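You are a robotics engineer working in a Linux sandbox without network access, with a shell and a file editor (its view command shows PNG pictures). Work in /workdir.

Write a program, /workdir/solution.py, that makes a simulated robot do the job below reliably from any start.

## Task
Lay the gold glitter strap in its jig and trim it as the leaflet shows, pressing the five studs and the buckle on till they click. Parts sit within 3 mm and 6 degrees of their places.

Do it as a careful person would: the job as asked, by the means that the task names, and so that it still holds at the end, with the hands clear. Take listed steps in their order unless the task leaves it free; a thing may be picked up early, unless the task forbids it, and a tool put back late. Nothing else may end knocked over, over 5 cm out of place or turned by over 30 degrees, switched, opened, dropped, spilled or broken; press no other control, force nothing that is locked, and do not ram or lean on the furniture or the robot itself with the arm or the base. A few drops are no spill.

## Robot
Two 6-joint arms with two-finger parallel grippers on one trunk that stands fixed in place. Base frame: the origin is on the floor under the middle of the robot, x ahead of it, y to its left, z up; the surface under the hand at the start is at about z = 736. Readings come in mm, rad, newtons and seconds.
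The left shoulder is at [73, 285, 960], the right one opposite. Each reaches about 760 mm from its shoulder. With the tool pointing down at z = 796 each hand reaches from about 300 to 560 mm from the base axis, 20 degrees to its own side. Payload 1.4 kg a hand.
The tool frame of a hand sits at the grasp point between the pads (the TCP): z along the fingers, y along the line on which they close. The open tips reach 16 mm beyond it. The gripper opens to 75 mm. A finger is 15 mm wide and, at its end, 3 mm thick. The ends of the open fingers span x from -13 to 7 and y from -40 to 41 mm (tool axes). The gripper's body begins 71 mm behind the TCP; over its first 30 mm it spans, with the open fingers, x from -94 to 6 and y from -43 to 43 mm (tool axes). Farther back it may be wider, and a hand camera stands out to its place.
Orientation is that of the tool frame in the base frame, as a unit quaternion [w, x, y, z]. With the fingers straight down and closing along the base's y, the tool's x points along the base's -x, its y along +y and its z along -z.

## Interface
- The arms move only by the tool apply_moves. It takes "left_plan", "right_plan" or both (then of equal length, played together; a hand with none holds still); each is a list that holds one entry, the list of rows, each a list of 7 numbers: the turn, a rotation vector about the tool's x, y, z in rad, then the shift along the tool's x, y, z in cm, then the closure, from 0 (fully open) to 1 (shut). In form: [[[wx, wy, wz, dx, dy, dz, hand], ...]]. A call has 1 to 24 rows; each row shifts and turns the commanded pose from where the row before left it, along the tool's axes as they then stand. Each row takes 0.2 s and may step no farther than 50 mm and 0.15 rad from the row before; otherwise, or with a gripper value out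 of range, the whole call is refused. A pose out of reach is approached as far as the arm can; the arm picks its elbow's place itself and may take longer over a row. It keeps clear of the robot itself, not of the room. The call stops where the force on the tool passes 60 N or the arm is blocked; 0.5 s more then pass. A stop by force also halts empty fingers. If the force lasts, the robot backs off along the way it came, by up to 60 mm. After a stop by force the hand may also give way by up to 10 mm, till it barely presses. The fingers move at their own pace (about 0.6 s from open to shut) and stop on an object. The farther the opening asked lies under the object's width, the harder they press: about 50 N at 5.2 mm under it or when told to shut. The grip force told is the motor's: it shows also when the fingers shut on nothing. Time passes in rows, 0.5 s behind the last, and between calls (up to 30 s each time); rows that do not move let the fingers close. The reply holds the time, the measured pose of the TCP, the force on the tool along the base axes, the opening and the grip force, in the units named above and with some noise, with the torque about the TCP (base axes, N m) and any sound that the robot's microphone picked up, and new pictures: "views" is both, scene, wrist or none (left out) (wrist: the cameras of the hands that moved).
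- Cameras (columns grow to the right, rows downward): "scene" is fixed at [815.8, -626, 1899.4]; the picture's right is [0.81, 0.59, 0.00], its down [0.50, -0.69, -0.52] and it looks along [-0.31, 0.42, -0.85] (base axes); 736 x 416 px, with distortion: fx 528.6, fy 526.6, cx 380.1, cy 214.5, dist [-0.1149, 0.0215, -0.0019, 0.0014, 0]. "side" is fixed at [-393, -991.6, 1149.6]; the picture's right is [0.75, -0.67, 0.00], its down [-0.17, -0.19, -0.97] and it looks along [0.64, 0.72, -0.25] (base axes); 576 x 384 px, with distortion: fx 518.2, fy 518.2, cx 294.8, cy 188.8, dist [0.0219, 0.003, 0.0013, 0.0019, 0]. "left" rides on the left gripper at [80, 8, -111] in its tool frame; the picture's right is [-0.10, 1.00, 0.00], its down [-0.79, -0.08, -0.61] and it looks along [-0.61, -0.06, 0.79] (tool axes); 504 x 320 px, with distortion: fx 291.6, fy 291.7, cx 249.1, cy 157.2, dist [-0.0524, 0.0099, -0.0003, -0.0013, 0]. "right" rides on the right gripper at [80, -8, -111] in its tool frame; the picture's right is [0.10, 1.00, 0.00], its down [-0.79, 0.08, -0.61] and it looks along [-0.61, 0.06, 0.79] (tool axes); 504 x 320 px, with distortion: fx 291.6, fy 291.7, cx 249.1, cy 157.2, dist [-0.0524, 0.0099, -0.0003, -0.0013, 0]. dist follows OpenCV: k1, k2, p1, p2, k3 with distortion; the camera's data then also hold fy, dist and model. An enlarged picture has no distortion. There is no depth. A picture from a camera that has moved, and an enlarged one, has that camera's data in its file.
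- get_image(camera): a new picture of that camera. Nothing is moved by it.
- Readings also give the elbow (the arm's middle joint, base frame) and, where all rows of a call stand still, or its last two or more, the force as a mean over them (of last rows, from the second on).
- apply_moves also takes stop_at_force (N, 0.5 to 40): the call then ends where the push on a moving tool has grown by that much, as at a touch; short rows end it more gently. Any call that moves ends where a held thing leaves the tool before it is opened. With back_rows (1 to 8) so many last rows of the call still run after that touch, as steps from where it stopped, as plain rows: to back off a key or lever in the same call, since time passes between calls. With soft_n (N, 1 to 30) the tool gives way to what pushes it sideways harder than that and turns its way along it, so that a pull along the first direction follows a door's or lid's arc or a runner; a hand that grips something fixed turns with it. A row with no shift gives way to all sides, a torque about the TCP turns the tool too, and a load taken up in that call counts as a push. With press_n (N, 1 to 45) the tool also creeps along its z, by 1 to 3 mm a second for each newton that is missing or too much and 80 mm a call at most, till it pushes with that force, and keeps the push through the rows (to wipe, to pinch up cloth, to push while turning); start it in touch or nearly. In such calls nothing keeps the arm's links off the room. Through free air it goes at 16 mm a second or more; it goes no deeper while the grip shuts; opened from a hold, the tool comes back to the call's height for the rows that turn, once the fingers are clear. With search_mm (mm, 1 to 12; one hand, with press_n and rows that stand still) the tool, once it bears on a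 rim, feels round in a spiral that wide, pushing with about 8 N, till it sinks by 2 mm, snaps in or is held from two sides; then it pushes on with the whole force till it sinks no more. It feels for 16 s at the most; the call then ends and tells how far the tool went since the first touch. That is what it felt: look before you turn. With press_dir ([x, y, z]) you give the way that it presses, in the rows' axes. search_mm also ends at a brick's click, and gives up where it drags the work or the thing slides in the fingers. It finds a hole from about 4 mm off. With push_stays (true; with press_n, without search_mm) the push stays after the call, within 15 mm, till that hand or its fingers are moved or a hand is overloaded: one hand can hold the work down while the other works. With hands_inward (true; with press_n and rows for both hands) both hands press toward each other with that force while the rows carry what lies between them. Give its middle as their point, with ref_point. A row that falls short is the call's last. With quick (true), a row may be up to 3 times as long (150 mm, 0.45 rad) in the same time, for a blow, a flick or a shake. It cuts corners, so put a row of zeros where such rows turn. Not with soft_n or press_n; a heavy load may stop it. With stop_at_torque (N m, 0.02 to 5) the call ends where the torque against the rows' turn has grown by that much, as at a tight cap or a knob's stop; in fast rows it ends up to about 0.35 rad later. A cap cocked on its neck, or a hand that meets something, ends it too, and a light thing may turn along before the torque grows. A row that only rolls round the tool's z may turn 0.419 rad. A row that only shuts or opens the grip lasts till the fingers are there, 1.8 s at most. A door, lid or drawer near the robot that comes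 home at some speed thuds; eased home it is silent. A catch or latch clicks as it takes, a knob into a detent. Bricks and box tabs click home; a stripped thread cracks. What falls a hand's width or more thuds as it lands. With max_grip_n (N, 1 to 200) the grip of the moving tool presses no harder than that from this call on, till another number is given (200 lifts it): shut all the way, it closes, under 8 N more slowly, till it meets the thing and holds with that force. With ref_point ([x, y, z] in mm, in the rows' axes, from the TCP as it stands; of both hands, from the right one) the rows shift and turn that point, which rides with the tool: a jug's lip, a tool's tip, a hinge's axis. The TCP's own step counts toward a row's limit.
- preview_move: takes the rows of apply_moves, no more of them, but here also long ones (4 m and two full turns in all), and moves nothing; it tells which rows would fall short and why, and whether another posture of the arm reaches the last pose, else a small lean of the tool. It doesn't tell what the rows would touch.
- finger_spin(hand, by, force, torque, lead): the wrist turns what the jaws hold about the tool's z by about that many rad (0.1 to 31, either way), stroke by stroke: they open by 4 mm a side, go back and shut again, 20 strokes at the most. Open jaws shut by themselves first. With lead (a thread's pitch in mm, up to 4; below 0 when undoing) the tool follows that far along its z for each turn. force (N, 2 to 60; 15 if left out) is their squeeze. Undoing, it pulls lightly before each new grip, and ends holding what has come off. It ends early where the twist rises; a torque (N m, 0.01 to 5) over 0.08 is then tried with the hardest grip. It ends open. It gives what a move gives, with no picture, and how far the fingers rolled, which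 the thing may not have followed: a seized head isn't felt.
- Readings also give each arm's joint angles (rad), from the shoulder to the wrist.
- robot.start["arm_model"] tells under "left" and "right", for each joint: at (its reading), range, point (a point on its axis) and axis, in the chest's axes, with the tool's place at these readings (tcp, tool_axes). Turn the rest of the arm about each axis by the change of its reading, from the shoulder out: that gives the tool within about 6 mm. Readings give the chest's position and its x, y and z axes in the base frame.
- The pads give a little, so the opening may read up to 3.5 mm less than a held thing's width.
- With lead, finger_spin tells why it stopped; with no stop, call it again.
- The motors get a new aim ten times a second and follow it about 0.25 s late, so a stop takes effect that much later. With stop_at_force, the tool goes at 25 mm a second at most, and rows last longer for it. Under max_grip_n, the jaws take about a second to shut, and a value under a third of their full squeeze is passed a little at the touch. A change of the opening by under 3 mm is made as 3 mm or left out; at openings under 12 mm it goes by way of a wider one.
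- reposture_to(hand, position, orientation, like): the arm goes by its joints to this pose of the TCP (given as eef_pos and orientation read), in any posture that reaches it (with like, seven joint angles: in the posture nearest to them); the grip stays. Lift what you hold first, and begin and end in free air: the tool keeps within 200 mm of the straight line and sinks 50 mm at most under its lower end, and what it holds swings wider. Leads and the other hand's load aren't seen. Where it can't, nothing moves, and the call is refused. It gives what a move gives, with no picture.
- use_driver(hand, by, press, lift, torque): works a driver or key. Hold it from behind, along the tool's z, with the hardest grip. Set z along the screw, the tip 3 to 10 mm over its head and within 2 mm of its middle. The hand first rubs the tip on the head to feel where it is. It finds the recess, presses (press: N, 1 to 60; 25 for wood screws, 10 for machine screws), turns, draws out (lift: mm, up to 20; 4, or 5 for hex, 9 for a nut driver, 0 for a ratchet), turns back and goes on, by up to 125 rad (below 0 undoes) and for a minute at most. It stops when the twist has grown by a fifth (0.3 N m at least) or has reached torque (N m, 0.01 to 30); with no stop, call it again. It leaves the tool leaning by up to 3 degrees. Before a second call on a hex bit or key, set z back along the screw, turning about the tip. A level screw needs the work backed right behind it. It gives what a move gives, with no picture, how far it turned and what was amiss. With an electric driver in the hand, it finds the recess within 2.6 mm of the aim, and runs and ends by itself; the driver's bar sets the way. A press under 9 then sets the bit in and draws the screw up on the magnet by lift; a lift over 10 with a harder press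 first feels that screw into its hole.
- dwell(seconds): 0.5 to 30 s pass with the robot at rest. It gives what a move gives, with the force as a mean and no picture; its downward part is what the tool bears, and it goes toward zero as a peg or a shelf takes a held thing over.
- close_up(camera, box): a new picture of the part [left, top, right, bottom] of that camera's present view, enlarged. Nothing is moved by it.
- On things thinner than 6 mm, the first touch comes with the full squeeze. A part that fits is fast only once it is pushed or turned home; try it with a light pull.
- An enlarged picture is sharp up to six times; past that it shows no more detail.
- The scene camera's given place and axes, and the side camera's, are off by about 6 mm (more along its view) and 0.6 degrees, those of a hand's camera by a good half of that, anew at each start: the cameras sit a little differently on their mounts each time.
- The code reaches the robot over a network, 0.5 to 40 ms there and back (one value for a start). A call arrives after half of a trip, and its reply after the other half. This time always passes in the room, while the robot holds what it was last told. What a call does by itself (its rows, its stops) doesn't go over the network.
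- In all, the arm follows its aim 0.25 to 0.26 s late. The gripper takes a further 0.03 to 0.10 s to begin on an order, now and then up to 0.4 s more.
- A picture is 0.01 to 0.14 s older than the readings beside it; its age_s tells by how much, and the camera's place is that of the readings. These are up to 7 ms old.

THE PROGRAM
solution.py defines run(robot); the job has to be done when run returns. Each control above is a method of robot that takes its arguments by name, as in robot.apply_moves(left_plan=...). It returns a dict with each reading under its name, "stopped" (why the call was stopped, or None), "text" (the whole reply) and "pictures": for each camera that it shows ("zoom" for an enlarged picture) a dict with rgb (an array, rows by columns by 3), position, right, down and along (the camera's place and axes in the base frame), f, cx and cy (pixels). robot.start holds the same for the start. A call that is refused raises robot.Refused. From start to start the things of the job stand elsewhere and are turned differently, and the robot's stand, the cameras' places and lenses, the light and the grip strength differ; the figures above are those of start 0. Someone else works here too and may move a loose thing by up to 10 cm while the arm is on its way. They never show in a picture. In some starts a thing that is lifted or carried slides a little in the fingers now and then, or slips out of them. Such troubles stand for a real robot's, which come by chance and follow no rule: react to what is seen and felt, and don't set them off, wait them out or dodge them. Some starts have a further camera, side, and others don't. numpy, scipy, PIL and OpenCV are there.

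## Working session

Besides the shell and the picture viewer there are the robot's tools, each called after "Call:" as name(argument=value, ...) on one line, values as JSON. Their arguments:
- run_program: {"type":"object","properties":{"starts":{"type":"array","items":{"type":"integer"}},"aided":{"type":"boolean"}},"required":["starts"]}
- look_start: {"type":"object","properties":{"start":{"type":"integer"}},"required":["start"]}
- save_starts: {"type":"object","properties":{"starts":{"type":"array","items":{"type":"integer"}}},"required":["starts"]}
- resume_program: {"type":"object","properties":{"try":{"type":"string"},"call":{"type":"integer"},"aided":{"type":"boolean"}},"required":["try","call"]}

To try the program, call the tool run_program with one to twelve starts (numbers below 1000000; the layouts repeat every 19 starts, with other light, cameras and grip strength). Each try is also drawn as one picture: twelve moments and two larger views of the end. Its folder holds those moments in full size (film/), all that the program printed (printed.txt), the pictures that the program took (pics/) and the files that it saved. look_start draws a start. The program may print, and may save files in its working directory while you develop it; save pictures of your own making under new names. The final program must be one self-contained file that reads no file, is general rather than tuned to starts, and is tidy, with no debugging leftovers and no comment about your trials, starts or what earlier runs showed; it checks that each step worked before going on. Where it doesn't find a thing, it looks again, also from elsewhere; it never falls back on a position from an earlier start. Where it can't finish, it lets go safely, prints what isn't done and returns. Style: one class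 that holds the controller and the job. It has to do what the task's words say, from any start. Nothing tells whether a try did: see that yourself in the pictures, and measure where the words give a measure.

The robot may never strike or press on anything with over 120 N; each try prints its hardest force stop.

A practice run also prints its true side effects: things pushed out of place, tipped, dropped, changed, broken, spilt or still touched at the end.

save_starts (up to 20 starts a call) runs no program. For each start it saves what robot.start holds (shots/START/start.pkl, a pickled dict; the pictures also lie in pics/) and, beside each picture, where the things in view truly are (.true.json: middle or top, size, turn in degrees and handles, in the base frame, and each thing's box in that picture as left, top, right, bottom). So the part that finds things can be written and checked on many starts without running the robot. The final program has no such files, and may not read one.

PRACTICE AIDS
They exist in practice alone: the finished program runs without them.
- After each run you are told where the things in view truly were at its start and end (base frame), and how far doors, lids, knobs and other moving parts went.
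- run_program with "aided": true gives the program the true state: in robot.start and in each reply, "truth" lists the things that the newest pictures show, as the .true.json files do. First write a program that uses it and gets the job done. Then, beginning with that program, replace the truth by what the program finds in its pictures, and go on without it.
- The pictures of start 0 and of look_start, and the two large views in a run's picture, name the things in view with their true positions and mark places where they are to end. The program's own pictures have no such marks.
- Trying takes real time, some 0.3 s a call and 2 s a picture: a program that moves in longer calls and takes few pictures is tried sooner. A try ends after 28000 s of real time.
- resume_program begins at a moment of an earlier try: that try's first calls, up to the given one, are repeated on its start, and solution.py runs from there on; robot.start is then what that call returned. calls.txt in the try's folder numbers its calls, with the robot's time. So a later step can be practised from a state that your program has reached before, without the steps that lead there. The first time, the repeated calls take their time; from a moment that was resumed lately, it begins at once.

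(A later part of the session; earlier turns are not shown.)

```bash
cd /workdir && cat src/a_head.py src/b_shapes.py src/c_vision.py
```

```text
"""Lay the glitter strap in its jig and trim it as the leaflet shows.

Lengths are in mm, angles in rad, forces in N. A pose is a 4 x 4 matrix in the base frame.
"""
import re
from contextlib import suppress
from itertools import product
from types import SimpleNamespace as Record

import cv2
import numpy as np
from numpy.linalg import inv, norm
from scipy import ndimage
from scipy.optimize import least_squares
from scipy.spatial import ConvexHull
from scipy.spatial.transform import Rotation

DEG = np.pi / 180
UP = np.array([0.0, 0.0, 1.0])
LEVER = np.array([1, 1, 1, 100, 100, 100])       # makes a twist's turn count like a shift
GOOD_FIT = 0.22                                  # share of a shape's outline that has to lie on edges
PLAN_PIXEL = 0.7                                 # size of a pixel in a plan of the table
GOLD = [(-0.9, 2), (0, 0.5), (0.15, 3)]          # lightness, redness and yellowness of a stud's side

# The work at its nominal size; one measured factor scales all of it.
BED = 22.0                                       # top of the jig's bed
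STRAP_TOP, SHORT_TOP, TALL_TOP = 4.0, 11.0, 27.5  # top of the strap, its short posts, its tall post
POSTS = np.array([(14, 0), (-26, 0), (54, 0), (-50, 0), (78, 0), (-88, -11), (-88, 11)], float)

# The robot. Joints: swing, shoulder, elbow, wrist pitch, wrist sway, roll.
JOINT_LOW = np.array([-1.8, -1.53, 0.28, -1.53, -1.53, -2.05])
JOINT_HIGH = np.array([1.8, 2.05, 3.04, 1.53, 1.53, 2.05])
JOINT_SPARE = np.array([0.2, 0.25, 0.22, 0.05, 0.53, 0.07])  # what a planned pose leaves of the range
JOINT_EASE = np.array([0.1, 0.1, 0.5, 0.15, 0.6, 0.2])  # with less than this left besides, a joint works worse
JOINT_STIFFNESS = np.array([80e3, 80e3, 80e3, 10e3, 10e3, 10e3])  # N mm per rad
UPPER_ARM, FOREARM, FOREARM_RISE = 264.0, np.hypot(245, 60), np.arctan2(60, 245)
WRIST_DROP, WRIST_IN_TOOL = 74.0, np.array([-44.0, 0.0, -166.3])
FINGERS_DOWN = np.diag([-1.0, 1.0, -1.0])
FINGER_FRONT = 7.0
OPEN = 75.0
BETWEEN_TIPS = np.array([0.0, 0.0, 10.0])
TUCKED = np.array([(0, 0.3, 1.6, 1.0, 0, 0), (0, -0.15, 2.1, 1.2, 0, 0)])  # the arm drawn up, and drawn in
LIFT_LEAD = np.array([0, -0.017, -0.009, 0.007, 0, 0])  # what the joints' friction takes from a lift
BODY = [((-100, 190), (-455, 455), (790, 895)), ((0, 125), (255, 345), (885, 1030)),
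        ((0, 125), (-345, -255), (885, 1030))]   # the robot's plate and the feet of its arms
LIFT = 45.0                                      # height from which the hand comes down on a thing
TABLE = 739.0                                    # rough height of the table, till it is measured
TABLE_TOP = (-460, -220), (420, 300)             # the part of it that is searched, in the jig's frame
FINGER = ((16, -8, 2.8), (-5, -23, 6.5), (-58, -94, 31), (-72, -94, 31))  # z, back, thickness


# ---------------------------------------------------------------- poses

def pose(place=(0, 0, 0), turn=(0, 0, 0)):
    """The pose with this place and rotation vector."""
    out = np.eye(4)
    out[:3, :3] = cv2.Rodrigues(np.array(turn, float))[0]
    out[:3, 3] = place
    return out


def apply(frame, points):
    return np.asarray(points, float) @ frame[:3, :3].T + frame[:3, 3]


def nudged(frame, twist):
    """The pose shifted by twist[:3] and turned about its own place by twist[3:]."""
    out = pose(frame[:3, 3] + twist[:3], twist[3:6])
    out[:3, :3] = out[:3, :3] @ frame[:3, :3]
    return out


def twist_between(first, second):
    """The twist that nudges the first pose into the second."""
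    turn = Rotation.from_matrix(second[:3, :3] @ first[:3, :3].T).as_rotvec()
    return np.r_[second[:3, 3] - first[:3, 3], turn]


def apart(first, second):
    """How far two poses lie apart, with a degree counting as about a millimetre."""
    return norm(twist_between(first, second) * (1, 1, 1, 60, 60, 60))


def raised(frame, height):
    return pose(height * UP) @ frame


def heading(frame):
    return np.arctan2(frame[1, 0], frame[0, 0])


def lean(frame):
    return np.arccos(np.clip(frame[..., 2, 2], -1, 1))


def unit(vectors):
    return vectors / np.maximum(norm(vectors, axis=-1, keepdims=True), 1e-12)


# ---------------------------------------------------------------- shapes of the things

def circle(radius, z, at=(0, 0), count=24):
    angle = np.arange(count) * 2 * np.pi / count
    return np.c_[at[0] + radius * np.cos(angle), at[1] + radius * np.sin(angle), np.full(count, z)]


def lathe(profile, at=(0, 0), count=24):
    """Corners of a round body with this (radius, height) profile."""
    return np.vstack([circle(radius, z, at, count) for radius, z in profile])


def block(xs, ys, zs, bevel=0.0):
    corners = np.array(list(product(xs, ys, zs)), float)
    inward = -bevel * np.sign(corners - corners.mean(0))
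    return np.vstack([corners + inward * (1 - axis) for axis in np.eye(3)])


def solids_of(clouds):
    """The face planes of the convex hulls of some point clouds."""
    planes = [np.unique(ConvexHull(cloud).equations.round(5), axis=0) for cloud in clouds]
    return Record(planes=np.vstack(planes), first=np.cumsum([0] + [len(p) for p in planes[:-1]]))


def outside(solids, points):
    """About how far each point lies outside the nearest solid."""
    heights = points @ solids.planes[:, :3].T + solids.planes[:, 3]
    return np.maximum.reduceat(heights, solids.first, axis=1).min(1)


def hidden(solids, points, eye):
    """Whether a solid stands between each point and the eye."""
    heights = points @ solids.planes[:, :3].T + solids.planes[:, 3] + 0.05
    slopes = (eye - points) @ solids.planes[:, :3].T + 1e-9
    crossing = -heights / slopes
    enters = np.maximum.reduceat(np.where(slopes < 0, crossing, 0), solids.first, axis=1)
    leaves = np.minimum.reduceat(np.where(slopes > 0, crossing, 1), solids.first, axis=1)
    return (np.maximum(enters, 0) < np.minimum(leaves, 1)).any(1)


def edge_samples(start, end, normals, drawn, spacing):
    """Rows of place, direction, the two face normals, 'always shows' and length, along an edge."""
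    length = norm(end - start)
    count = max(1, round(length / spacing))
    return [np.r_[start + (end - start) * (i + 0.5) / count, (end - start) / length, *normals,
                  drawn, length / count] for i in range(count)]


def make_shape(bodies, lines=(), spacing=1.0, creases=False):
    """A thing as a camera sees it: the outlines of its bodies, and closed lines on its top.

    Each body is a list of convex point clouds that are fused.
    """
    rows = []
    for body in bodies:
        for index, cloud in enumerate(body):
            hull = ConvexHull(cloud)
            normals, found = hull.equations[:, :3], []
            for face, neighbours in enumerate(hull.neighbors):
                for corner, other in enumerate(neighbours):
                    if face < other and normals[face] @ normals[other] < 0.9999:
                        ends = cloud[np.delete(hull.simplices[face], corner)]
                        drawn = creases and normals[face] @ normals[other] < 0.85
                        found += edge_samples(*ends, normals[[face, other]], drawn, spacing)
            found = np.array(found)
            if len(body) > 1:
                found = found[outside(solids_of(body[:index] + body[index + 1:]), found[:, :3]) > 0.02]
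            rows += list(found)
    for line in lines:
        for ends in zip(line, np.roll(line, 1, axis=0)):
            rows += edge_samples(*ends, (UP, UP), 1, spacing)
    rows = np.array(rows)
    clouds = [cloud for body in bodies for cloud in body]
    return Record(points=rows[:, :3], along=rows[:, 3:6], faces=rows[:, 6:12].reshape(-1, 2, 3),
                  drawn=rows[:, 12] > 0, length=rows[:, 13], solids=solids_of(clouds), clouds=clouds)


def joined(shape, others, covers):
    """A shape together with others, each given with its place on it, and with clouds that only hide."""
    pieces = [(shape, 0)] + others
    clouds = [cloud + place for piece, place in pieces for cloud in piece.clouds] + covers
    edges = {key: np.concatenate([vars(piece)[key] for piece, _ in pieces])
             for key in ("along", "faces", "drawn", "length")}
    return Record(points=np.vstack([piece.points + place for piece, place in pieces]), solids=solids_of(clouds),
                  clouds=clouds, **edges)


def jig_shape():
    """The jig: origin under its middle, x from the blue stop toward the strap's round end."""
    pins = [(x, side * y) for x, y in ((-108, 25), (66, 25), (109, 18.1)) for side in (-1, 1)]
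    clouds = [block((-135, 135), (-40, 40), (0, 10), 1.1), block((-116, 111.7), (-14.6, 14.6), (10, BED)),
              block((-128, -116), (-24, 24), (10, 26), 1.0)]
    clouds += [block((side * 135, side * 156.5), (-11.8, 11.8), (0, 2.3)) for side in (-1, 1)]
    clouds += [lathe([(4, 10), (4, 24), (2, 26)], at, 16) for at in pins]
    return make_shape([[cloud] for cloud in clouds], spacing=2)


def rest_shape():
    """The wooden rest beside the jig: a bar between two cross pieces."""
    clouds = [block((-30, 30), (y - 6, y + 6), (0, 16)) for y in (-70, 70)]
    return make_shape([[cloud] for cloud in clouds + [block((-8, 8), (-64, 64), (0, 6))]], spacing=3)


def leaflet_shape():
    """The leaning leaflet on its foot plate: origin under the middle of its lower edge."""
    board = apply(pose(turn=(-30 * DEG, 0, 0)), block((-210, 210), (-3, 0), (0, 304)))
    return make_shape([[board], [block((-210, 210), (0, 190), (0, 3))]], spacing=6)


def strap_shape():
    """The strap with its posts and their dark washers: origin under its middle."""
    angle = np.linspace(-90, 90, 11) * DEG
    rim = np.r_[np.c_[84.8 + 30 * np.cos(angle), 20 * np.sin(angle)], [(-115, 20), (-115, -20)]]
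    clouds = [np.array([(x * (1 - inset / 115), y * (1 - inset / 20), z)
                        for x, y in rim for z, inset in ((0, 0), (3, 0), (STRAP_TOP, 1))])]
    clouds += [lathe([(2.5, STRAP_TOP), (2.5, top - 1.5), (1.55, top)], at, 12)
               for at, top in zip(POSTS, [TALL_TOP] + [SHORT_TOP] * 6)]
    washers = [circle(5.07, STRAP_TOP + 0.08, at) for at in POSTS]
    return make_shape([[cloud] for cloud in clouds], washers + [post[-12:] for post in clouds[1:]], 1.5)


def ring_shape(radius):
    petal = 0.362 * radius
    profile = [(petal - 1.6, 0), (petal, 1.5), (petal, 6.3), (petal - 1.6, 8)]
    petals = [lathe(profile, at[:2], 20) for at in circle(radius - petal, 0, count=6)]
    return make_shape([petals + [lathe([(0.6 * radius, 0), (0.6 * radius, 8)])]],
                      [circle(4.7, 8)], creases=True)


def stud_shape(head):
    hole = lathe([(2.9, -0.05), (2.9, 0)])
    return make_shape([[lathe([(7.5, 0), (7.5, 8)], count=36)], [lathe(head)], [hole]], spacing=0.7, creases=True)


def buckle_shape():
    rim = [lathe([(5, 0), (6, 1), (6, 6.95), (5, 8)], at, 16) for at in product((-11, 11), (-17, 17))]
    slot = np.array([(4.5, -18, 8), (13, -18, 8), (13, 18, 8), (4.5, 18, 8)])
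    holes = [circle(4, 8, (0, y)) for y in (-11, 11)]
    return make_shape([[np.vstack(rim)]], holes + [slot, slot * (-1, 1, 1)], creases=True)


def finger_clouds(gap, levels=FINGER):
    """The two fingers at this opening, as convex slices in the tool frame."""
    return [np.array([(x, side * (gap / 2 + y), z) for z, back, thick in pair
                      for x in (back, FINGER_FRONT) for y in (0.3, thick)])
            for side in (-1, 1) for pair in zip(levels, levels[1:])]


def hand_balls(gap):
    """Centres and radii of balls that stand for the hand, in the tool frame."""
    levels, balls = np.array(FINGER, float)[::-1], []
    for z in (16, 13, 9, 4, -2, -10, -20, -35, -58):
        back, thick = (np.interp(z, levels[:, 0], levels[:, column]) for column in (1, 2))
        balls += [(x, side * (gap + thick) / 2, z, thick / 2)
                  for x in np.linspace(back + thick / 2, FINGER_FRONT - thick / 2, 5) for side in (-1, 1)]
    balls += [(x, y, z, 22) for x, y, z in product((-78, -44, -10), (-30, 0, 30), (-88, -125))]
    balls += [(85, 0, -120, 36), (40, 0, -125, 25), (-44, 0, -170, 50), (-44, 0, -235, 55)]
    return np.array(balls)[:, :3], np.array(balls)[:, 3]


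def clearance(clouds, centres, radii, enough, floor=True):
    """How far each set of balls keeps from these convex clouds and from the table, up to enough."""
    room = np.minimum(centres[..., 2] - radii + (6 if floor else np.inf), enough)
    radii = np.broadcast_to(radii, room.shape)
    low, high = centres - (radii + enough)[..., None], centres + (radii + enough)[..., None]
    lowest, highest = low.reshape(-1, 3).min(0), high.reshape(-1, 3).max(0)
    for cloud in clouds:
        if (highest > cloud.min(0)).all() and (lowest < cloud.max(0)).all():
            near = ((high > cloud.min(0)) & (low < cloud.max(0))).all(-1)
            if near.any():
                room[near] = np.minimum(room[near], outside(solids_of([cloud]), centres[near]) - radii[near])
    return room.min(-1)


# ---------------------------------------------------------------- fitting shapes to pictures

def tones_of(rgb):
    """The logarithms of the colours, with their hue stressed over their lightness."""
    tones = np.log(rgb.astype(np.float32) + 30)
    return 3 * tones - 2 * tones.mean(2, keepdims=True)


def make_view(picture, camera):
    """An undistorted picture with the pose of its camera."""
    rgb = picture["rgb"]
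    return Record(rgb=rgb, camera=camera, f=picture["f"], middle=np.array([picture["cx"], picture["cy"]]),
                  size=np.array(rgb.shape[1::-1]), tones=tones_of(rgb), cover=np.zeros(rgb.shape[:2], np.uint8))


def camera_of(picture):
    axes = np.array([picture["right"], picture["down"], picture["along"]]).T
    return pose(picture["position"], Rotation.from_matrix(axes).as_rotvec())


def project(view, points):
    seen = apply(inv(view.camera), points)
    return view.middle + view.f * seen[..., :2] / np.maximum(seen[..., 2:], 1)


def on_level(view, pixels, z):
    """Where the rays through these pixels meet the height z."""
    flat = (np.asarray(pixels, float) - view.middle) / view.f
    rays = np.concatenate([flat, np.ones_like(flat[..., :1])], -1) @ view.camera[:3, :3].T
    return view.camera[:3, 3] + rays * (z - view.camera[2, 3]) / np.minimum(rays[..., 2:], -1e-3)


def sample(image, pixels):
    pixels = np.clip(pixels, -9, 9999).astype(np.float32)
    return cv2.remap(image, pixels[..., 0], pixels[..., 1], cv2.INTER_LINEAR, None, cv2.BORDER_REPLICATE)


def plan_view(views, low, high, pixel):
    """The table between two corners, put together from views of one place as if seen straight down."""
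    eye = views[0].camera[:3, 3]
    xs, ys = np.arange(low[0], high[0], pixel), np.arange(high[1], low[1], -pixel)
    ground = np.dstack([*np.meshgrid(xs, ys), np.zeros((len(ys), len(xs)))])
    rgb, cover = np.zeros(ground.shape, np.uint8), np.ones(ground.shape[:2], np.uint8)
    for view in views:
        pixels = project(view, ground)
        shown = in_sight(view, pixels, 1)
        rgb[shown], cover[shown] = sample(view.rgb, pixels)[shown], 0
    plan = make_view(dict(rgb=rgb, f=eye[2] / pixel, cx=(eye[0] - xs[0]) / pixel, cy=(ys[0] - eye[1]) / pixel),
                     pose(eye, (np.pi, 0, 0)))
    plan.cover = cover
    return plan


def in_sight(view, pixels, border=3):
    """Whether pixels lie in the picture and aren't covered by the fingers or what they hold."""
    nearest = np.clip(pixels, border, view.size - 1 - border)
    index = nearest.round().astype(int)
    return (nearest == pixels).all(-1) & (view.cover[index[..., 1], index[..., 0]] == 0)


def cover(view, clouds, margin):
    """Mark what these convex point clouds hide in a view, and a margin round it."""
    for cloud in clouds:
        rim = cv2.convexHull(np.clip(project(view, cloud), -3e4, 3e4).astype(np.int32))
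        width = 2 * margin * view.f / norm(cloud - view.camera[:3, 3], axis=1).mean()
        cv2.fillConvexPoly(view.cover, rim, 1)
        cv2.polylines(view.cover, [rim], True, 1, int(width) + 1)


def outline(view, shape, frame, scale, most=500):
    """The edge points of a shape that show in a view, with their pixels and normals."""
    eye = apply(inv(frame), view.camera[:3, 3]) / scale
    facing = np.einsum("nkj,nj->nk", shape.faces, eye - shape.points) > 0
    index = np.flatnonzero((facing[:, 0] != facing[:, 1]) | (shape.drawn & facing[:, 0]))
    whole = shape.length[index].sum()
    index = index[in_sight(view, project(view, apply(frame, scale * shape.points[index])))]
    share = shape.length[index].sum() / whole
    index = index[::len(index) // most + 1]
    if len(index):
        index = index[~hidden(shape.solids, shape.points[index], eye)]
    points = scale * shape.points[index]
    pixels = project(view, apply(frame, points))
    along = unit(project(view, apply(frame, points + 0.01 * shape.along[index])) - pixels)
    weight = np.sqrt(shape.length[index])
    sector = (np.angle(along @ (1, 1j)) * 12 / np.pi).round().astype(int) % 12
    crowd = ndimage.convolve1d(np.bincount(sector, weight, 12), (0.5, 1, 0.5), mode="wrap")
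    weight = weight / (0.3 + crowd[sector] / (crowd.mean() + 1e-9))  # long edges mustn't outvote the rest
    return Record(points=points, pixels=pixels, along=along, across=along[:, ::-1] * (1, -1),
                  weight=weight, share=share)


def edge_field(view, shrink):
    """The direction of the edge at each pixel of the shrunk picture, as a doubled angle."""
    tones = cv2.GaussianBlur(view.tones, (0, 0), max(1.0, 0.7 * shrink))
    grid = np.dstack(np.meshgrid(*[np.arange(0, side, shrink) for side in view.size]))
    down, right = np.gradient(sample(tones, grid), axis=(0, 1))
    slope = right + 1j * down
    field = (slope ** 2).sum(2) / ((np.abs(slope) ** 2).sum(2) + 0.05 ** 2)
    return (field * in_sight(view, grid, 0)).astype(np.complex64)


def search(view, shape, guesses, scale, reach, grain):
    """Slide each guessed pose across the view, by up to reach; the poses, best first."""
    distance = norm(guesses[0][:3, 3] - view.camera[:3, 3])
    per_mm = view.f / max(apply(inv(view.camera), guesses[0][:3, 3])[2], 0.6 * distance)
    shrink = max(1.0, grain * per_mm)
    span = int(np.ceil(reach * per_mm / shrink))
    windows = np.lib.stride_tricks.sliding_window_view(
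        np.pad(edge_field(view, shrink), span + 1), (2 * span + 1,) * 2)
    found = []
    for guess in guesses:
        edge = outline(view, shape, guess, scale, 250)
        if len(edge.points) < 15:
            continue
        cells = (edge.pixels / shrink).round().astype(int) + 1
        wanted = np.conj(edge.across @ (1, 1j)) ** 2 * edge.weight / edge.weight.sum()
        scores = np.tensordot(wanted.astype(np.complex64), windows[cells[:, 1], cells[:, 0]], 1).real
        shift = (np.array(np.unravel_index(scores.argmax(), scores.shape))[::-1] - span) * shrink
        depth = np.median(apply(inv(view.camera) @ guess, edge.points)[:, 2])
        found.append((scores.max(), pose(view.camera[:3, :2] @ shift * depth / view.f) @ guess))
    return [frame for _, frame in sorted(found, key=lambda entry: -entry[0])]


def nearest_edges(view, edge, span):
    """For each outline point, the offset of the likeliest edge across it, and how clear that is."""
    steps = np.arange(-span - 2, span + 3)
    lines = edge.pixels[:, None] + steps[:, None] * edge.across[:, None]
    strips = [sample(view.tones, lines + k * edge.along[:, None]) for k in range(-3, 4)]
    slope = norm(ndimage.gaussian_filter1d(np.mean(strips, 0), 1.0, axis=1, order=1), axis=2)
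    askew = norm(ndimage.gaussian_filter1d(sum(strips[4:]) - sum(strips[:3]), 1.0, axis=1), axis=2) / 12
    before, here, after = slope[:, 1:-3], slope[:, 2:-2], slope[:, 3:-1]
    clear = here ** 2 / (here ** 2 + (3 * askew[:, 2:-2]) ** 2 + 0.03 ** 2) * (here >= before) * (here > after)
    best = (clear * np.sqrt(here) * np.exp(-(steps[2:-2] / span) ** 2)).argmax(1)
    before, here, after, clear = (a[np.arange(len(best)), best] for a in (before, here, after, clear))
    return best - span + np.clip(0.5 * (after - before) / (2 * here - before - after + 1e-9), -1, 1), clear


def refine(views, shape, frame, scale, prior, spread, grain):
    """Fit a pose to the edges in the views; it is held to the prior within spread (mm, rad)."""
    fit = Record(frame=frame, quality=0.0, share=0.0, doubt=np.diag(np.square(spread)))
    stiffness = np.diag(1 / np.square(spread))
    for width in grain * np.array([3, 3, 2, 2, 1.4, 1, 1, 0.7, 0.7]):
        normal, pull = stiffness.copy(), stiffness @ twist_between(frame, prior)
        met = total = share = 0
        for view in views:
            edge = outline(view, shape, frame, scale)
            if len(edge.points) < 15:
                continue
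            points = apply(frame, edge.points)
            depth = apply(inv(view.camera), points)[:, 2]
            span = max(2, round(width * view.f / np.median(depth)))
            offset, clear = nearest_edges(view, edge, span)
            sideways = ((edge.pixels - view.middle) * edge.across).sum(1)
            shift = np.c_[view.f * edge.across, -sideways] / depth[:, None] @ view.camera[:3, :3].T
            rows = np.c_[shift, np.cross(points - frame[:3, 3], shift)]
            weight = edge.weight * clear / (1 + (offset / (0.45 * span)) ** 2) ** 2
            normal += 0.3 * rows.T @ (rows * weight[:, None])
            pull += 0.3 * rows.T @ (weight * offset)
            met, total, share = met + weight.sum(), total + edge.weight.sum(), share + edge.share
        if not total:
            break
        frame = nudged(frame, np.linalg.solve(normal, pull))
        fit = Record(frame=frame, quality=met / total, share=share, doubt=inv(normal))
    return fit


def locate(views, shape, guesses, scale, reach, spread, grain, tries=3):
    """The best fit of a shape near any of the guessed poses."""
    found = [frame for view in views for frame in search(view, shape, guesses, scale, reach, grain)[:tries]]
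    fits = [refine(views, shape, frame, scale, frame, spread, grain) for frame in found + guesses[:1]]
    return max(fits, key=lambda fit: fit.quality)
```

```bash
cd /workdir && cat src/d_find.py src/e_arm.py src/f_kinds.py; cat dev/wrap.py; cat dev/mk.sh; sh dev/mk.sh
```

```text
# ---------------------------------------------------------------- finding things

def level_poses(places, yaws):
    return [pose(place, yaw * DEG * UP) for place in places for yaw in yaws]


def slanted(kind, scale, slant):
    """The pose of a part that touches the table with its axis at a slant, its middle over the origin."""
    frame = pose(turn=(0, slant, 0)) @ pose(-5 * scale * UP)
    return raised(frame, -apply(frame, scale * kind.shape.points)[:, 2].min())


def fit_slanted(views, kind, scale, frames, reach, grain):
    """The best fit of a part that doesn't lie level at any of these poses, but leans or has toppled there."""
    fits = []
    for slant, step in ((90, 10), (135, 20), (180, 360)) if kind.round else ((11, 45), (24, 30)):
        turns = np.array(level_poses([(0, 0, 0)], range(0, 360, step)))
        guesses = np.vstack([frame @ turns @ slanted(kind, scale, slant * DEG) @ inv(turns) for frame in frames])
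        fits.append(locate(views, kind.shape, list(guesses), scale, reach, (9, 9, 1.5, 0.1, 0.1, 0.2), grain))
    return max(fits, key=lambda fit: fit.quality)


def is_toppled(kind, frame):
    return kind.round and lean(frame) > 1


def tints(plan):
    """Lightness, redness and yellowness of each pixel, counted from those of the table."""
    red, green, blue = np.log(cv2.blur(plan.rgb, (3, 3)).astype(np.float32) + 30).transpose(2, 0, 1)
    tint = np.dstack([(red + green + blue) / 3, red - green, green - blue])
    table = (plan.cover == 0) & (np.abs(tint[..., 1] + 0.08) < 0.12) & (np.abs(tint[..., 2] - 0.16) < 0.15)
    return tint - np.median(tint[table if table.any() else ~table][::7], 0)


def roughness(plan, size):
    """How strongly the lightness changes within about so many pixels."""
    grey = cv2.GaussianBlur(plan.tones.mean(2), (0, 0), 0.7)
    return np.abs(grey - cv2.medianBlur(grey, 5)) if size < 3 else np.abs(grey - cv2.blur(grey, (size, size)))


def has_tint(tint, ranges):
    low, high = np.transpose(ranges)
    return ((tint > low) & (tint < high)).all(-1)


def peaks(image, size, count):
    """The pixels of the highest local maxima of an image that is smoothed over this size."""
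    small = cv2.GaussianBlur(cv2.blur(image.astype(np.float32), (3, 3))[::3, ::3], (0, 0), size / 3)
    rows, columns = np.nonzero((small == ndimage.maximum_filter(small, int(size) | 3))
                               & (small > max(0.03, 0.15 * small.max())))
    return 3 * np.c_[columns, rows][np.argsort(-small[rows, columns])[:count]]


def spot_jig(plan):
    """The fits of the jig, at its nominal size, with its stop on any blue patch."""
    red, green, blue = plan.rgb.astype(float).transpose(2, 0, 1)
    eye, shape, fits = plan.camera[:3, 3], jig_shape(), []
    for pixel in peaks((blue > 1.5 * red) & (blue > 1.15 * green) & (blue > 50), 6, 400):
        stop = on_level(plan, pixel, BED)
        ring = sample(plan.rgb, project(plan, stop + circle(50, -12, count=72))[None])[0].astype(float)
        if (ring[:, 0] > 1.25 * ring[:, 2]).mean() < 0.06 or (ring[:, 1] > ring[:, 2]).mean() < 0.6:
            continue  # neither the wooden plate nor the table lies round it
        guesses = level_poses([eye + (stop - eye) * depth for depth in (1, 0.95, 1.05)], range(0, 360, 2))
        fits.append(locate([plan], shape, [guess @ pose((122, 0, -BED)) for guess in guesses], 1, 10,
                           (40, 40, 40, 0.002, 0.002, 0.1), 2, 4))
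    return fits


def spot_leaflet(plan):
    """The solids of the leaflet that stands behind the jig."""
    shape, dab = leaflet_shape(), cv2.getStructuringElement(cv2.MORPH_ELLIPSE, (25, 25))
    unprinted = Record(**{**vars(plan), "tones": tones_of(cv2.morphologyEx(plan.rgb, cv2.MORPH_CLOSE, dab))})
    guesses = level_poses(product(range(-160, 161, 40), (115, 150, 185), [0]), range(-12, 13, 2))
    fits = {size: locate([unprinted, plan], shape, guesses, size, 25, (50, 50, 0.5, 0.005, 0.002, 0.1), 3, 5)
            for size in np.linspace(0.93, 1.08, 6)}
    size = max(fits, key=lambda size: fits[size].quality)
    return [apply(fits[size].frame, size * cloud) for cloud in shape.clouds]


def spot_rest(plan):
    """The solids of the rest that stands beyond the jig's stop."""
    shape = rest_shape()
    fit = locate([plan], shape, [pose((-245, 0, 0))], 1, 40, (50, 50, 0.5, 0.002, 0.002, 0.02), 2.5)
    return [apply(fit.frame, cloud) for cloud in shape.clouds]


def spot_strap(plan, kind, scale):
    """The fits of the strap to the largest patches of gold glitter."""
    glitter = has_tint(tints(plan), kind.tint) * (plan.cover == 0) * np.minimum(roughness(plan, 1), 0.02)
    glitter = cv2.GaussianBlur(glitter, (0, 0), 7 / PLAN_PIXEL)
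    patches = ndimage.label(glitter > 0.6 * glitter.max())[0]
    fits = []
    for label in 1 + np.argsort(-np.bincount(patches.ravel())[1:])[:2]:
        pixels = np.argwhere(patches == label)[:, ::-1]
        if len(pixels) * PLAN_PIXEL ** 2 < 1200:
            continue
        axis = np.linalg.eigh(np.cov(pixels.T))[1][:, -1]
        unseen = np.clip(230 * scale - np.ptp(pixels @ axis) * PLAN_PIXEL, 0, 120)
        ends = pixels.mean(0) + np.outer((-115, 115), axis) / PLAN_PIXEL
        for square_end, round_end in (ends, ends[::-1]):
            guesses = []
            for heights in ((6, 6), (20, 20), (6, 20), (20, 6), (6, 38), (38, 6)):
                first, last = map(on_level, (plan, plan), (square_end, round_end), heights)
                x, y, z = unit(last - first)
                guesses += [pose((first + last) / 2, (np.arctan2(y, x) + yaw * DEG) * UP) @ pose(turn=(0, -z, 0))
                            @ pose(turn=(roll * DEG, 0, 0)) @ pose(-STRAP_TOP * UP)
                            for yaw in (0, -1.5, 1.5, -3, 3) for roll in (0, -17, 17, -34, 34)]
            fits.append(locate([plan], kind.shape, guesses, scale, 15 + unseen / 2,
                               (20, 20, 10, 0.2, 0.08, 0.1), 1.6, 6))
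    return fits


def patches(plan, tinted, radius, levels):
    """For each patch of a colour, the places where a part would lie: on the table, or on the jig's levels."""
    edges = cv2.blur(roughness(plan, 9), (7, 7)) > 0.025
    for pixel in peaks(tinted & edges & (plan.cover == 0), 0.6 * radius / PLAN_PIXEL, 8):
        places = [on_level(plan, pixel, level + 9) - 9 * UP for level in (0, *levels)]
        if min(*pixel, *(plan.size - pixel)) > 8:
            yield places[:1] + [place for place in places[1:] if (np.abs(place[:2]) < (150, 50)).all()]


def spot_toppled(plan, kind, scale, tint, levels=()):
    """The fits of a toppled stud to the patches of a colour; they count less, as they have more ways to fit."""
    fits = [fit_slanted([plan], kind, scale, level_poses(places, [0]), 10, 0.9)
            for places in patches(plan, has_tint(tints(plan), tint), kind.radius, levels) if kind.round]
    return [Record(frame=fit.frame, quality=0.65 * fit.quality) for fit in fits]


def spot_small(plan, kind, scale, levels=()):
    """The fits of a ring, stud or buckle to the patches that have its colour."""
    tinted = has_tint(tints(plan), kind.tint) & (plan.cover == 0)
    fits = [locate([plan], kind.shape, level_poses(places, np.arange(0, 360 / kind.symmetry, 10)), scale,
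                   kind.radius, (9, 9, 3, 0.03, 0.03, 0.3), 0.9)
            for places in patches(plan, tinted, kind.radius, levels)]
    for fit in fits:
        skin = project(plan, apply(fit.frame, scale * kind.skin))
        fit.quality *= sample(tinted.astype(np.float32), skin[None]).mean() ** 0.5 * min(1, 1.5 * fit.share)
    return fits


# ---------------------------------------------------------------- the arms

def tool_at(side, joints):
    """The tool's pose for one set of joint angles or many."""
    swing, shoulder, elbow, pitch, sway, roll = joints.T
    slope, dip = shoulder + elbow - FOREARM_RISE, shoulder + elbow + pitch - np.pi
    out = 20 + UPPER_ARM * np.sin(shoulder) + FOREARM * np.sin(slope) - WRIST_DROP * np.sin(dip)
    up = UPPER_ARM * np.cos(shoulder) + FOREARM * np.cos(slope) - WRIST_DROP * np.cos(dip)
    wrist = np.stack([60 + out * np.cos(swing), side * 300 + out * np.sin(swing), 960 + up], -1)
    turn = Rotation.from_rotvec(swing[..., None] * UP) * Rotation.from_euler("YXZ", np.stack([dip, sway, roll], -1))
    tools = np.tile(np.eye(4), (*swing.shape, 1, 1))
    tools[..., :3, :3] = turn.as_matrix() @ FINGERS_DOWN
    tools[..., :3, 3] = wrist - tools[..., :3, :3] @ WRIST_IN_TOOL
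    return tools


def joints_at(side, tools):
    """The joint angles for one tool pose or many; out of reach, the elbow is straight."""
    wrist = tools[..., :3, :3] @ WRIST_IN_TOOL + tools[..., :3, 3] - (60, side * 300, 960)
    swing = np.arctan2(wrist[..., 1], wrist[..., 0])
    turn = Rotation.from_rotvec(-swing[..., None] * UP) * Rotation.from_matrix(tools[..., :3, :3] @ FINGERS_DOWN)
    dip, sway, roll = turn.as_euler("YXZ").T
    out = np.hypot(wrist[..., 0], wrist[..., 1]) - 20 + WRIST_DROP * np.sin(dip)
    up = wrist[..., 2] + WRIST_DROP * np.cos(dip)
    bend = np.arccos(np.clip((out ** 2 + up ** 2 - UPPER_ARM ** 2 - FOREARM ** 2) / (2 * UPPER_ARM * FOREARM), -1, 1))
    shoulder = np.arctan2(out, up) - np.arctan2(FOREARM * np.sin(bend), UPPER_ARM + FOREARM * np.cos(bend))
    elbow = bend + FOREARM_RISE
    return np.stack([swing, shoulder, elbow, dip + np.pi - shoulder - elbow, sway, roll], -1)


def effort(side, joints, aim):
    """How far an aim lies ahead of the joints, as a share of what the robot allows."""
    ahead = norm((tool_at(side, aim) - tool_at(side, joints))[..., :3, 3], axis=-1)
    return np.maximum(ahead / 192, np.abs(aim - joints).max(-1) / 0.47)


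def hand_pose(place, yaw, tilt=0.0):
    """Fingers down and closing across the heading yaw, their tips swung out along it by tilt."""
    out = pose(place, yaw * UP) @ pose(turn=(0, -tilt, 0))
    out[:3, :3] = out[:3, :3] @ FINGERS_DOWN
    return out


def park_pose(side, eye):
    """Where a hand waits: out to its side or, if it would hide the table from the eye there, high up."""
    aside = hand_pose((200, side * 540, 980), side)
    in_view = unit(apply(aside, WRIST_IN_TOOL) - eye) @ unit((430, 0, TABLE) - eye) > np.cos(28 * DEG)
    return tool_at(side, np.array([0, -0.2, 0.65, 1.1, 0, 0])) if in_view else aside


# ---------------------------------------------------------------- the kinds of parts

def make_kind(shape, radius, symmetry, widths, tint, skin, grip_at=(0, 0, 2.3)):
    """A kind of part. widths: its width between the jaws for each yaw of the hand, in degrees."""
    return Record(shape=shape, radius=radius, symmetry=symmetry, widths=widths, tint=tint,
                  skin=skin, grip_at=np.array(grip_at, float), round=symmetry > 6, height=shape.points[:, 2].max())


def make_parts():
    """The parts in the leaflet's order, with their seats and how far they slide down into them."""
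    def ring(radius, tint):
        return make_kind(ring_shape(radius), radius, 6, {0: 1.84 * radius}, tint, circle(0.6 * radius, 8))

    def stud(head, tint):
        return make_kind(stud_shape(head), 7.5, 36, {0: 15}, tint, circle(4.5, 11.5))

    jewel = [(7, 8), (6.47, 10.45), (3.94, 13)]
    bead = [(7.2 * np.cos(angle), 8 + 5 * np.sin(angle)) for angle in np.linspace(0, 1.4, 6)]
    strap = make_kind(strap_shape(), 115, 1, dict.fromkeys(range(0, 360, 10), 5),
                      [(-0.8, 0.7), (0.02, 0.4), (0.05, 2)], None, (*POSTS[0], 10))
    white = ring(23, [(0.05, 2), (-0.06, 0.18), (-0.32, -0.02)])
    pink = ring(16, [(-0.15, 2), (0.17, 0.65), (-0.55, -0.08)])
    yellow = stud(bead, [(-0.5, 2), (-0.02, 0.3), (0.3, 3)])
    teal = stud(jewel, [(-0.9, 0.4), (-3, -0.25), (-0.4, 0.15)])
    red = stud(jewel, [(-1.1, -0.08), (0.55, 3), (-0.6, 0.1)])
    buckle = make_kind(buckle_shape(), 26, 2, {0: 46, 90: 34}, [(-0.4, 2), (-0.06, 0.2), (-0.32, -0.02)],
                       np.array(list(product((-14.5, 14.5), range(-15, 16, 5), [8]))))
    steps = [("strap", strap, (0.3, -0.3, BED + 1.2), 0, 4.3, 100),
             ("large white ring", white, (*POSTS[0], STRAP_TOP), 0, 23, 0),
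             ("small pink ring", pink, (*POSTS[0], STRAP_TOP + 8), 30, 15, 0),
             ("yellow stud", yellow, (*POSTS[0], STRAP_TOP + 16), 0, 7.4, 0),
             ("first teal stud", teal, (*POSTS[1], STRAP_TOP), 0, 7, 0),
             ("second teal stud", teal, (*POSTS[2], STRAP_TOP), 0, 7, 0),
             ("first red stud", red, (*POSTS[3], STRAP_TOP), 0, 7, 0),
             ("second red stud", red, (*POSTS[4], STRAP_TOP), 0, 7, 0),
             ("buckle", buckle, (*POSTS[5:].mean(0), STRAP_TOP), 0, 7, 11)]
    return [Record(step=step, name=name, kind=kind, place=np.array(place, float), yaw=yaw * DEG, slide=slide,
                   span=span, clicks=step > 2, frame=np.eye(4), known=None, halt=None, halts=0, turns=0, troubles=0,
                   lost=True, sought=False, seated=False, clicked=False, checked=False)
            for step, (name, kind, place, yaw, slide, span) in enumerate(steps)]


def grips_on(kind, scale, frame):
    """The ways to hold a part: the tool's poses in the part's frame, one for each turn that looks alike."""
    origin, toppled = pose(scale * kind.grip_at), is_toppled(kind, frame)
    ways = product(kind.widths.items(), (0, -10, -20, -30, 10, 20, 30, 40), (0, -4, 4) if kind.round else (0,))
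    if toppled:  # where there is room, the hand leans over the stud's head, to swing that up
        origin = inv(slanted(kind, scale, lean(frame))) @ origin
        ways = [((180 * (tilt > 0), kind.widths[0]), tilt, 0) for tilt in (0, -20, -28, -35, 8, 25, 32, 40)]
    tools, widths, costs = [], [], []
    for (yaw, width), tilt, shift in ways:
        on_pad = np.array([-0.5 + 0.12 * tilt + shift, 0, 16])
        lowest = np.array([FINGER_FRONT if tilt > 0 else FINGER[0][1], 0, 16])
        tool = hand_pose((0, 0, 0), 0, tilt * DEG)
        tool[:3, 3] = -apply(tool, on_pad)[0], 0, -apply(tool, lowest)[2]
        tools.append(like_turns(kind) @ origin @ pose(turn=yaw * DEG * UP) @ tool)
        widths.append(scale * width)
        may_tip = (kind.symmetry == 1) * np.cos(yaw * DEG) ** 2
        costs.append(abs(shift) / 4 + 1.5 * may_tip + 10 * (toppled and abs(tilt) < 15))
    return Record(tools=np.array(tools), widths=np.array(widths), costs=np.array(costs))


def like_turns(kind):
    return np.array(level_poses([(0, 0, 0)], np.arange(kind.symmetry) * 360 / kind.symmetry))



# ======== dev wrapper
import pickle,time as _t,traceback
np.set_printoptions(precision=2,suppress=True,linewidth=200)
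class Tap:
    def __init__(s,r): s.r=r; s.start=r.start; s.Refused=r.Refused; s.log=[]; s.truth=r.start.get('truth')
    def __getattr__(s,n):
        def f(**kw):
            o=getattr(s.r,n)(**kw); s.truth=o.get('truth') or s.truth
            e=dict(o); e['pictures']={k:{a:b for a,b in p.items() if a!='rgb'} for k,p in (o.get('pictures') or {}).items()}
            s.log.append((n,kw,e)); return o
        return f
exec(open('/workdir/dev/hooks.py').read())
def run(robot):
    open('hooks.py','w').write(open('/workdir/dev/hooks'+'.py').read())
    tap=Tap(robot); resumed=robot.start.get('time_s',1)>0
    if resumed:
        exp=open('/workdir/dev/exp.py').read(); open('exp.py','w').write(exp)
        q=open('/workdir/dev/queue.txt').read().split(); open('/workdir/dev/queue.txt','w').write(' '.join(q[1:] or q)); print(q[0])
        tap.start,state=pickle.load(open(f'/workdir/dev/states/{q[0]}.pkl','rb'))
    job=Dev(tap)
    try:
        if resumed: vars(job).update(state); exec(exp,globals()); experiment(job)
        elif __import__('os').path.exists('/workdir/dev/fresh'): exec(open('/workdir/dev/exp.py').read(),globals()); experiment(job)
        else: job.work()
    except Exception: print(traceback.format_exc()[-400:])
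    finally:
        pickle.dump((tap.start,tap.log),open('log.pkl','wb')); job.finish()
cd /workdir; cat src/*.py dev/wrap.py > solution.py; python3 -c "import ast;ast.parse(open('solution.py').read())"; mkdir -p bak; cat src/*.py > bak/$(date +%d%H%M).py
```

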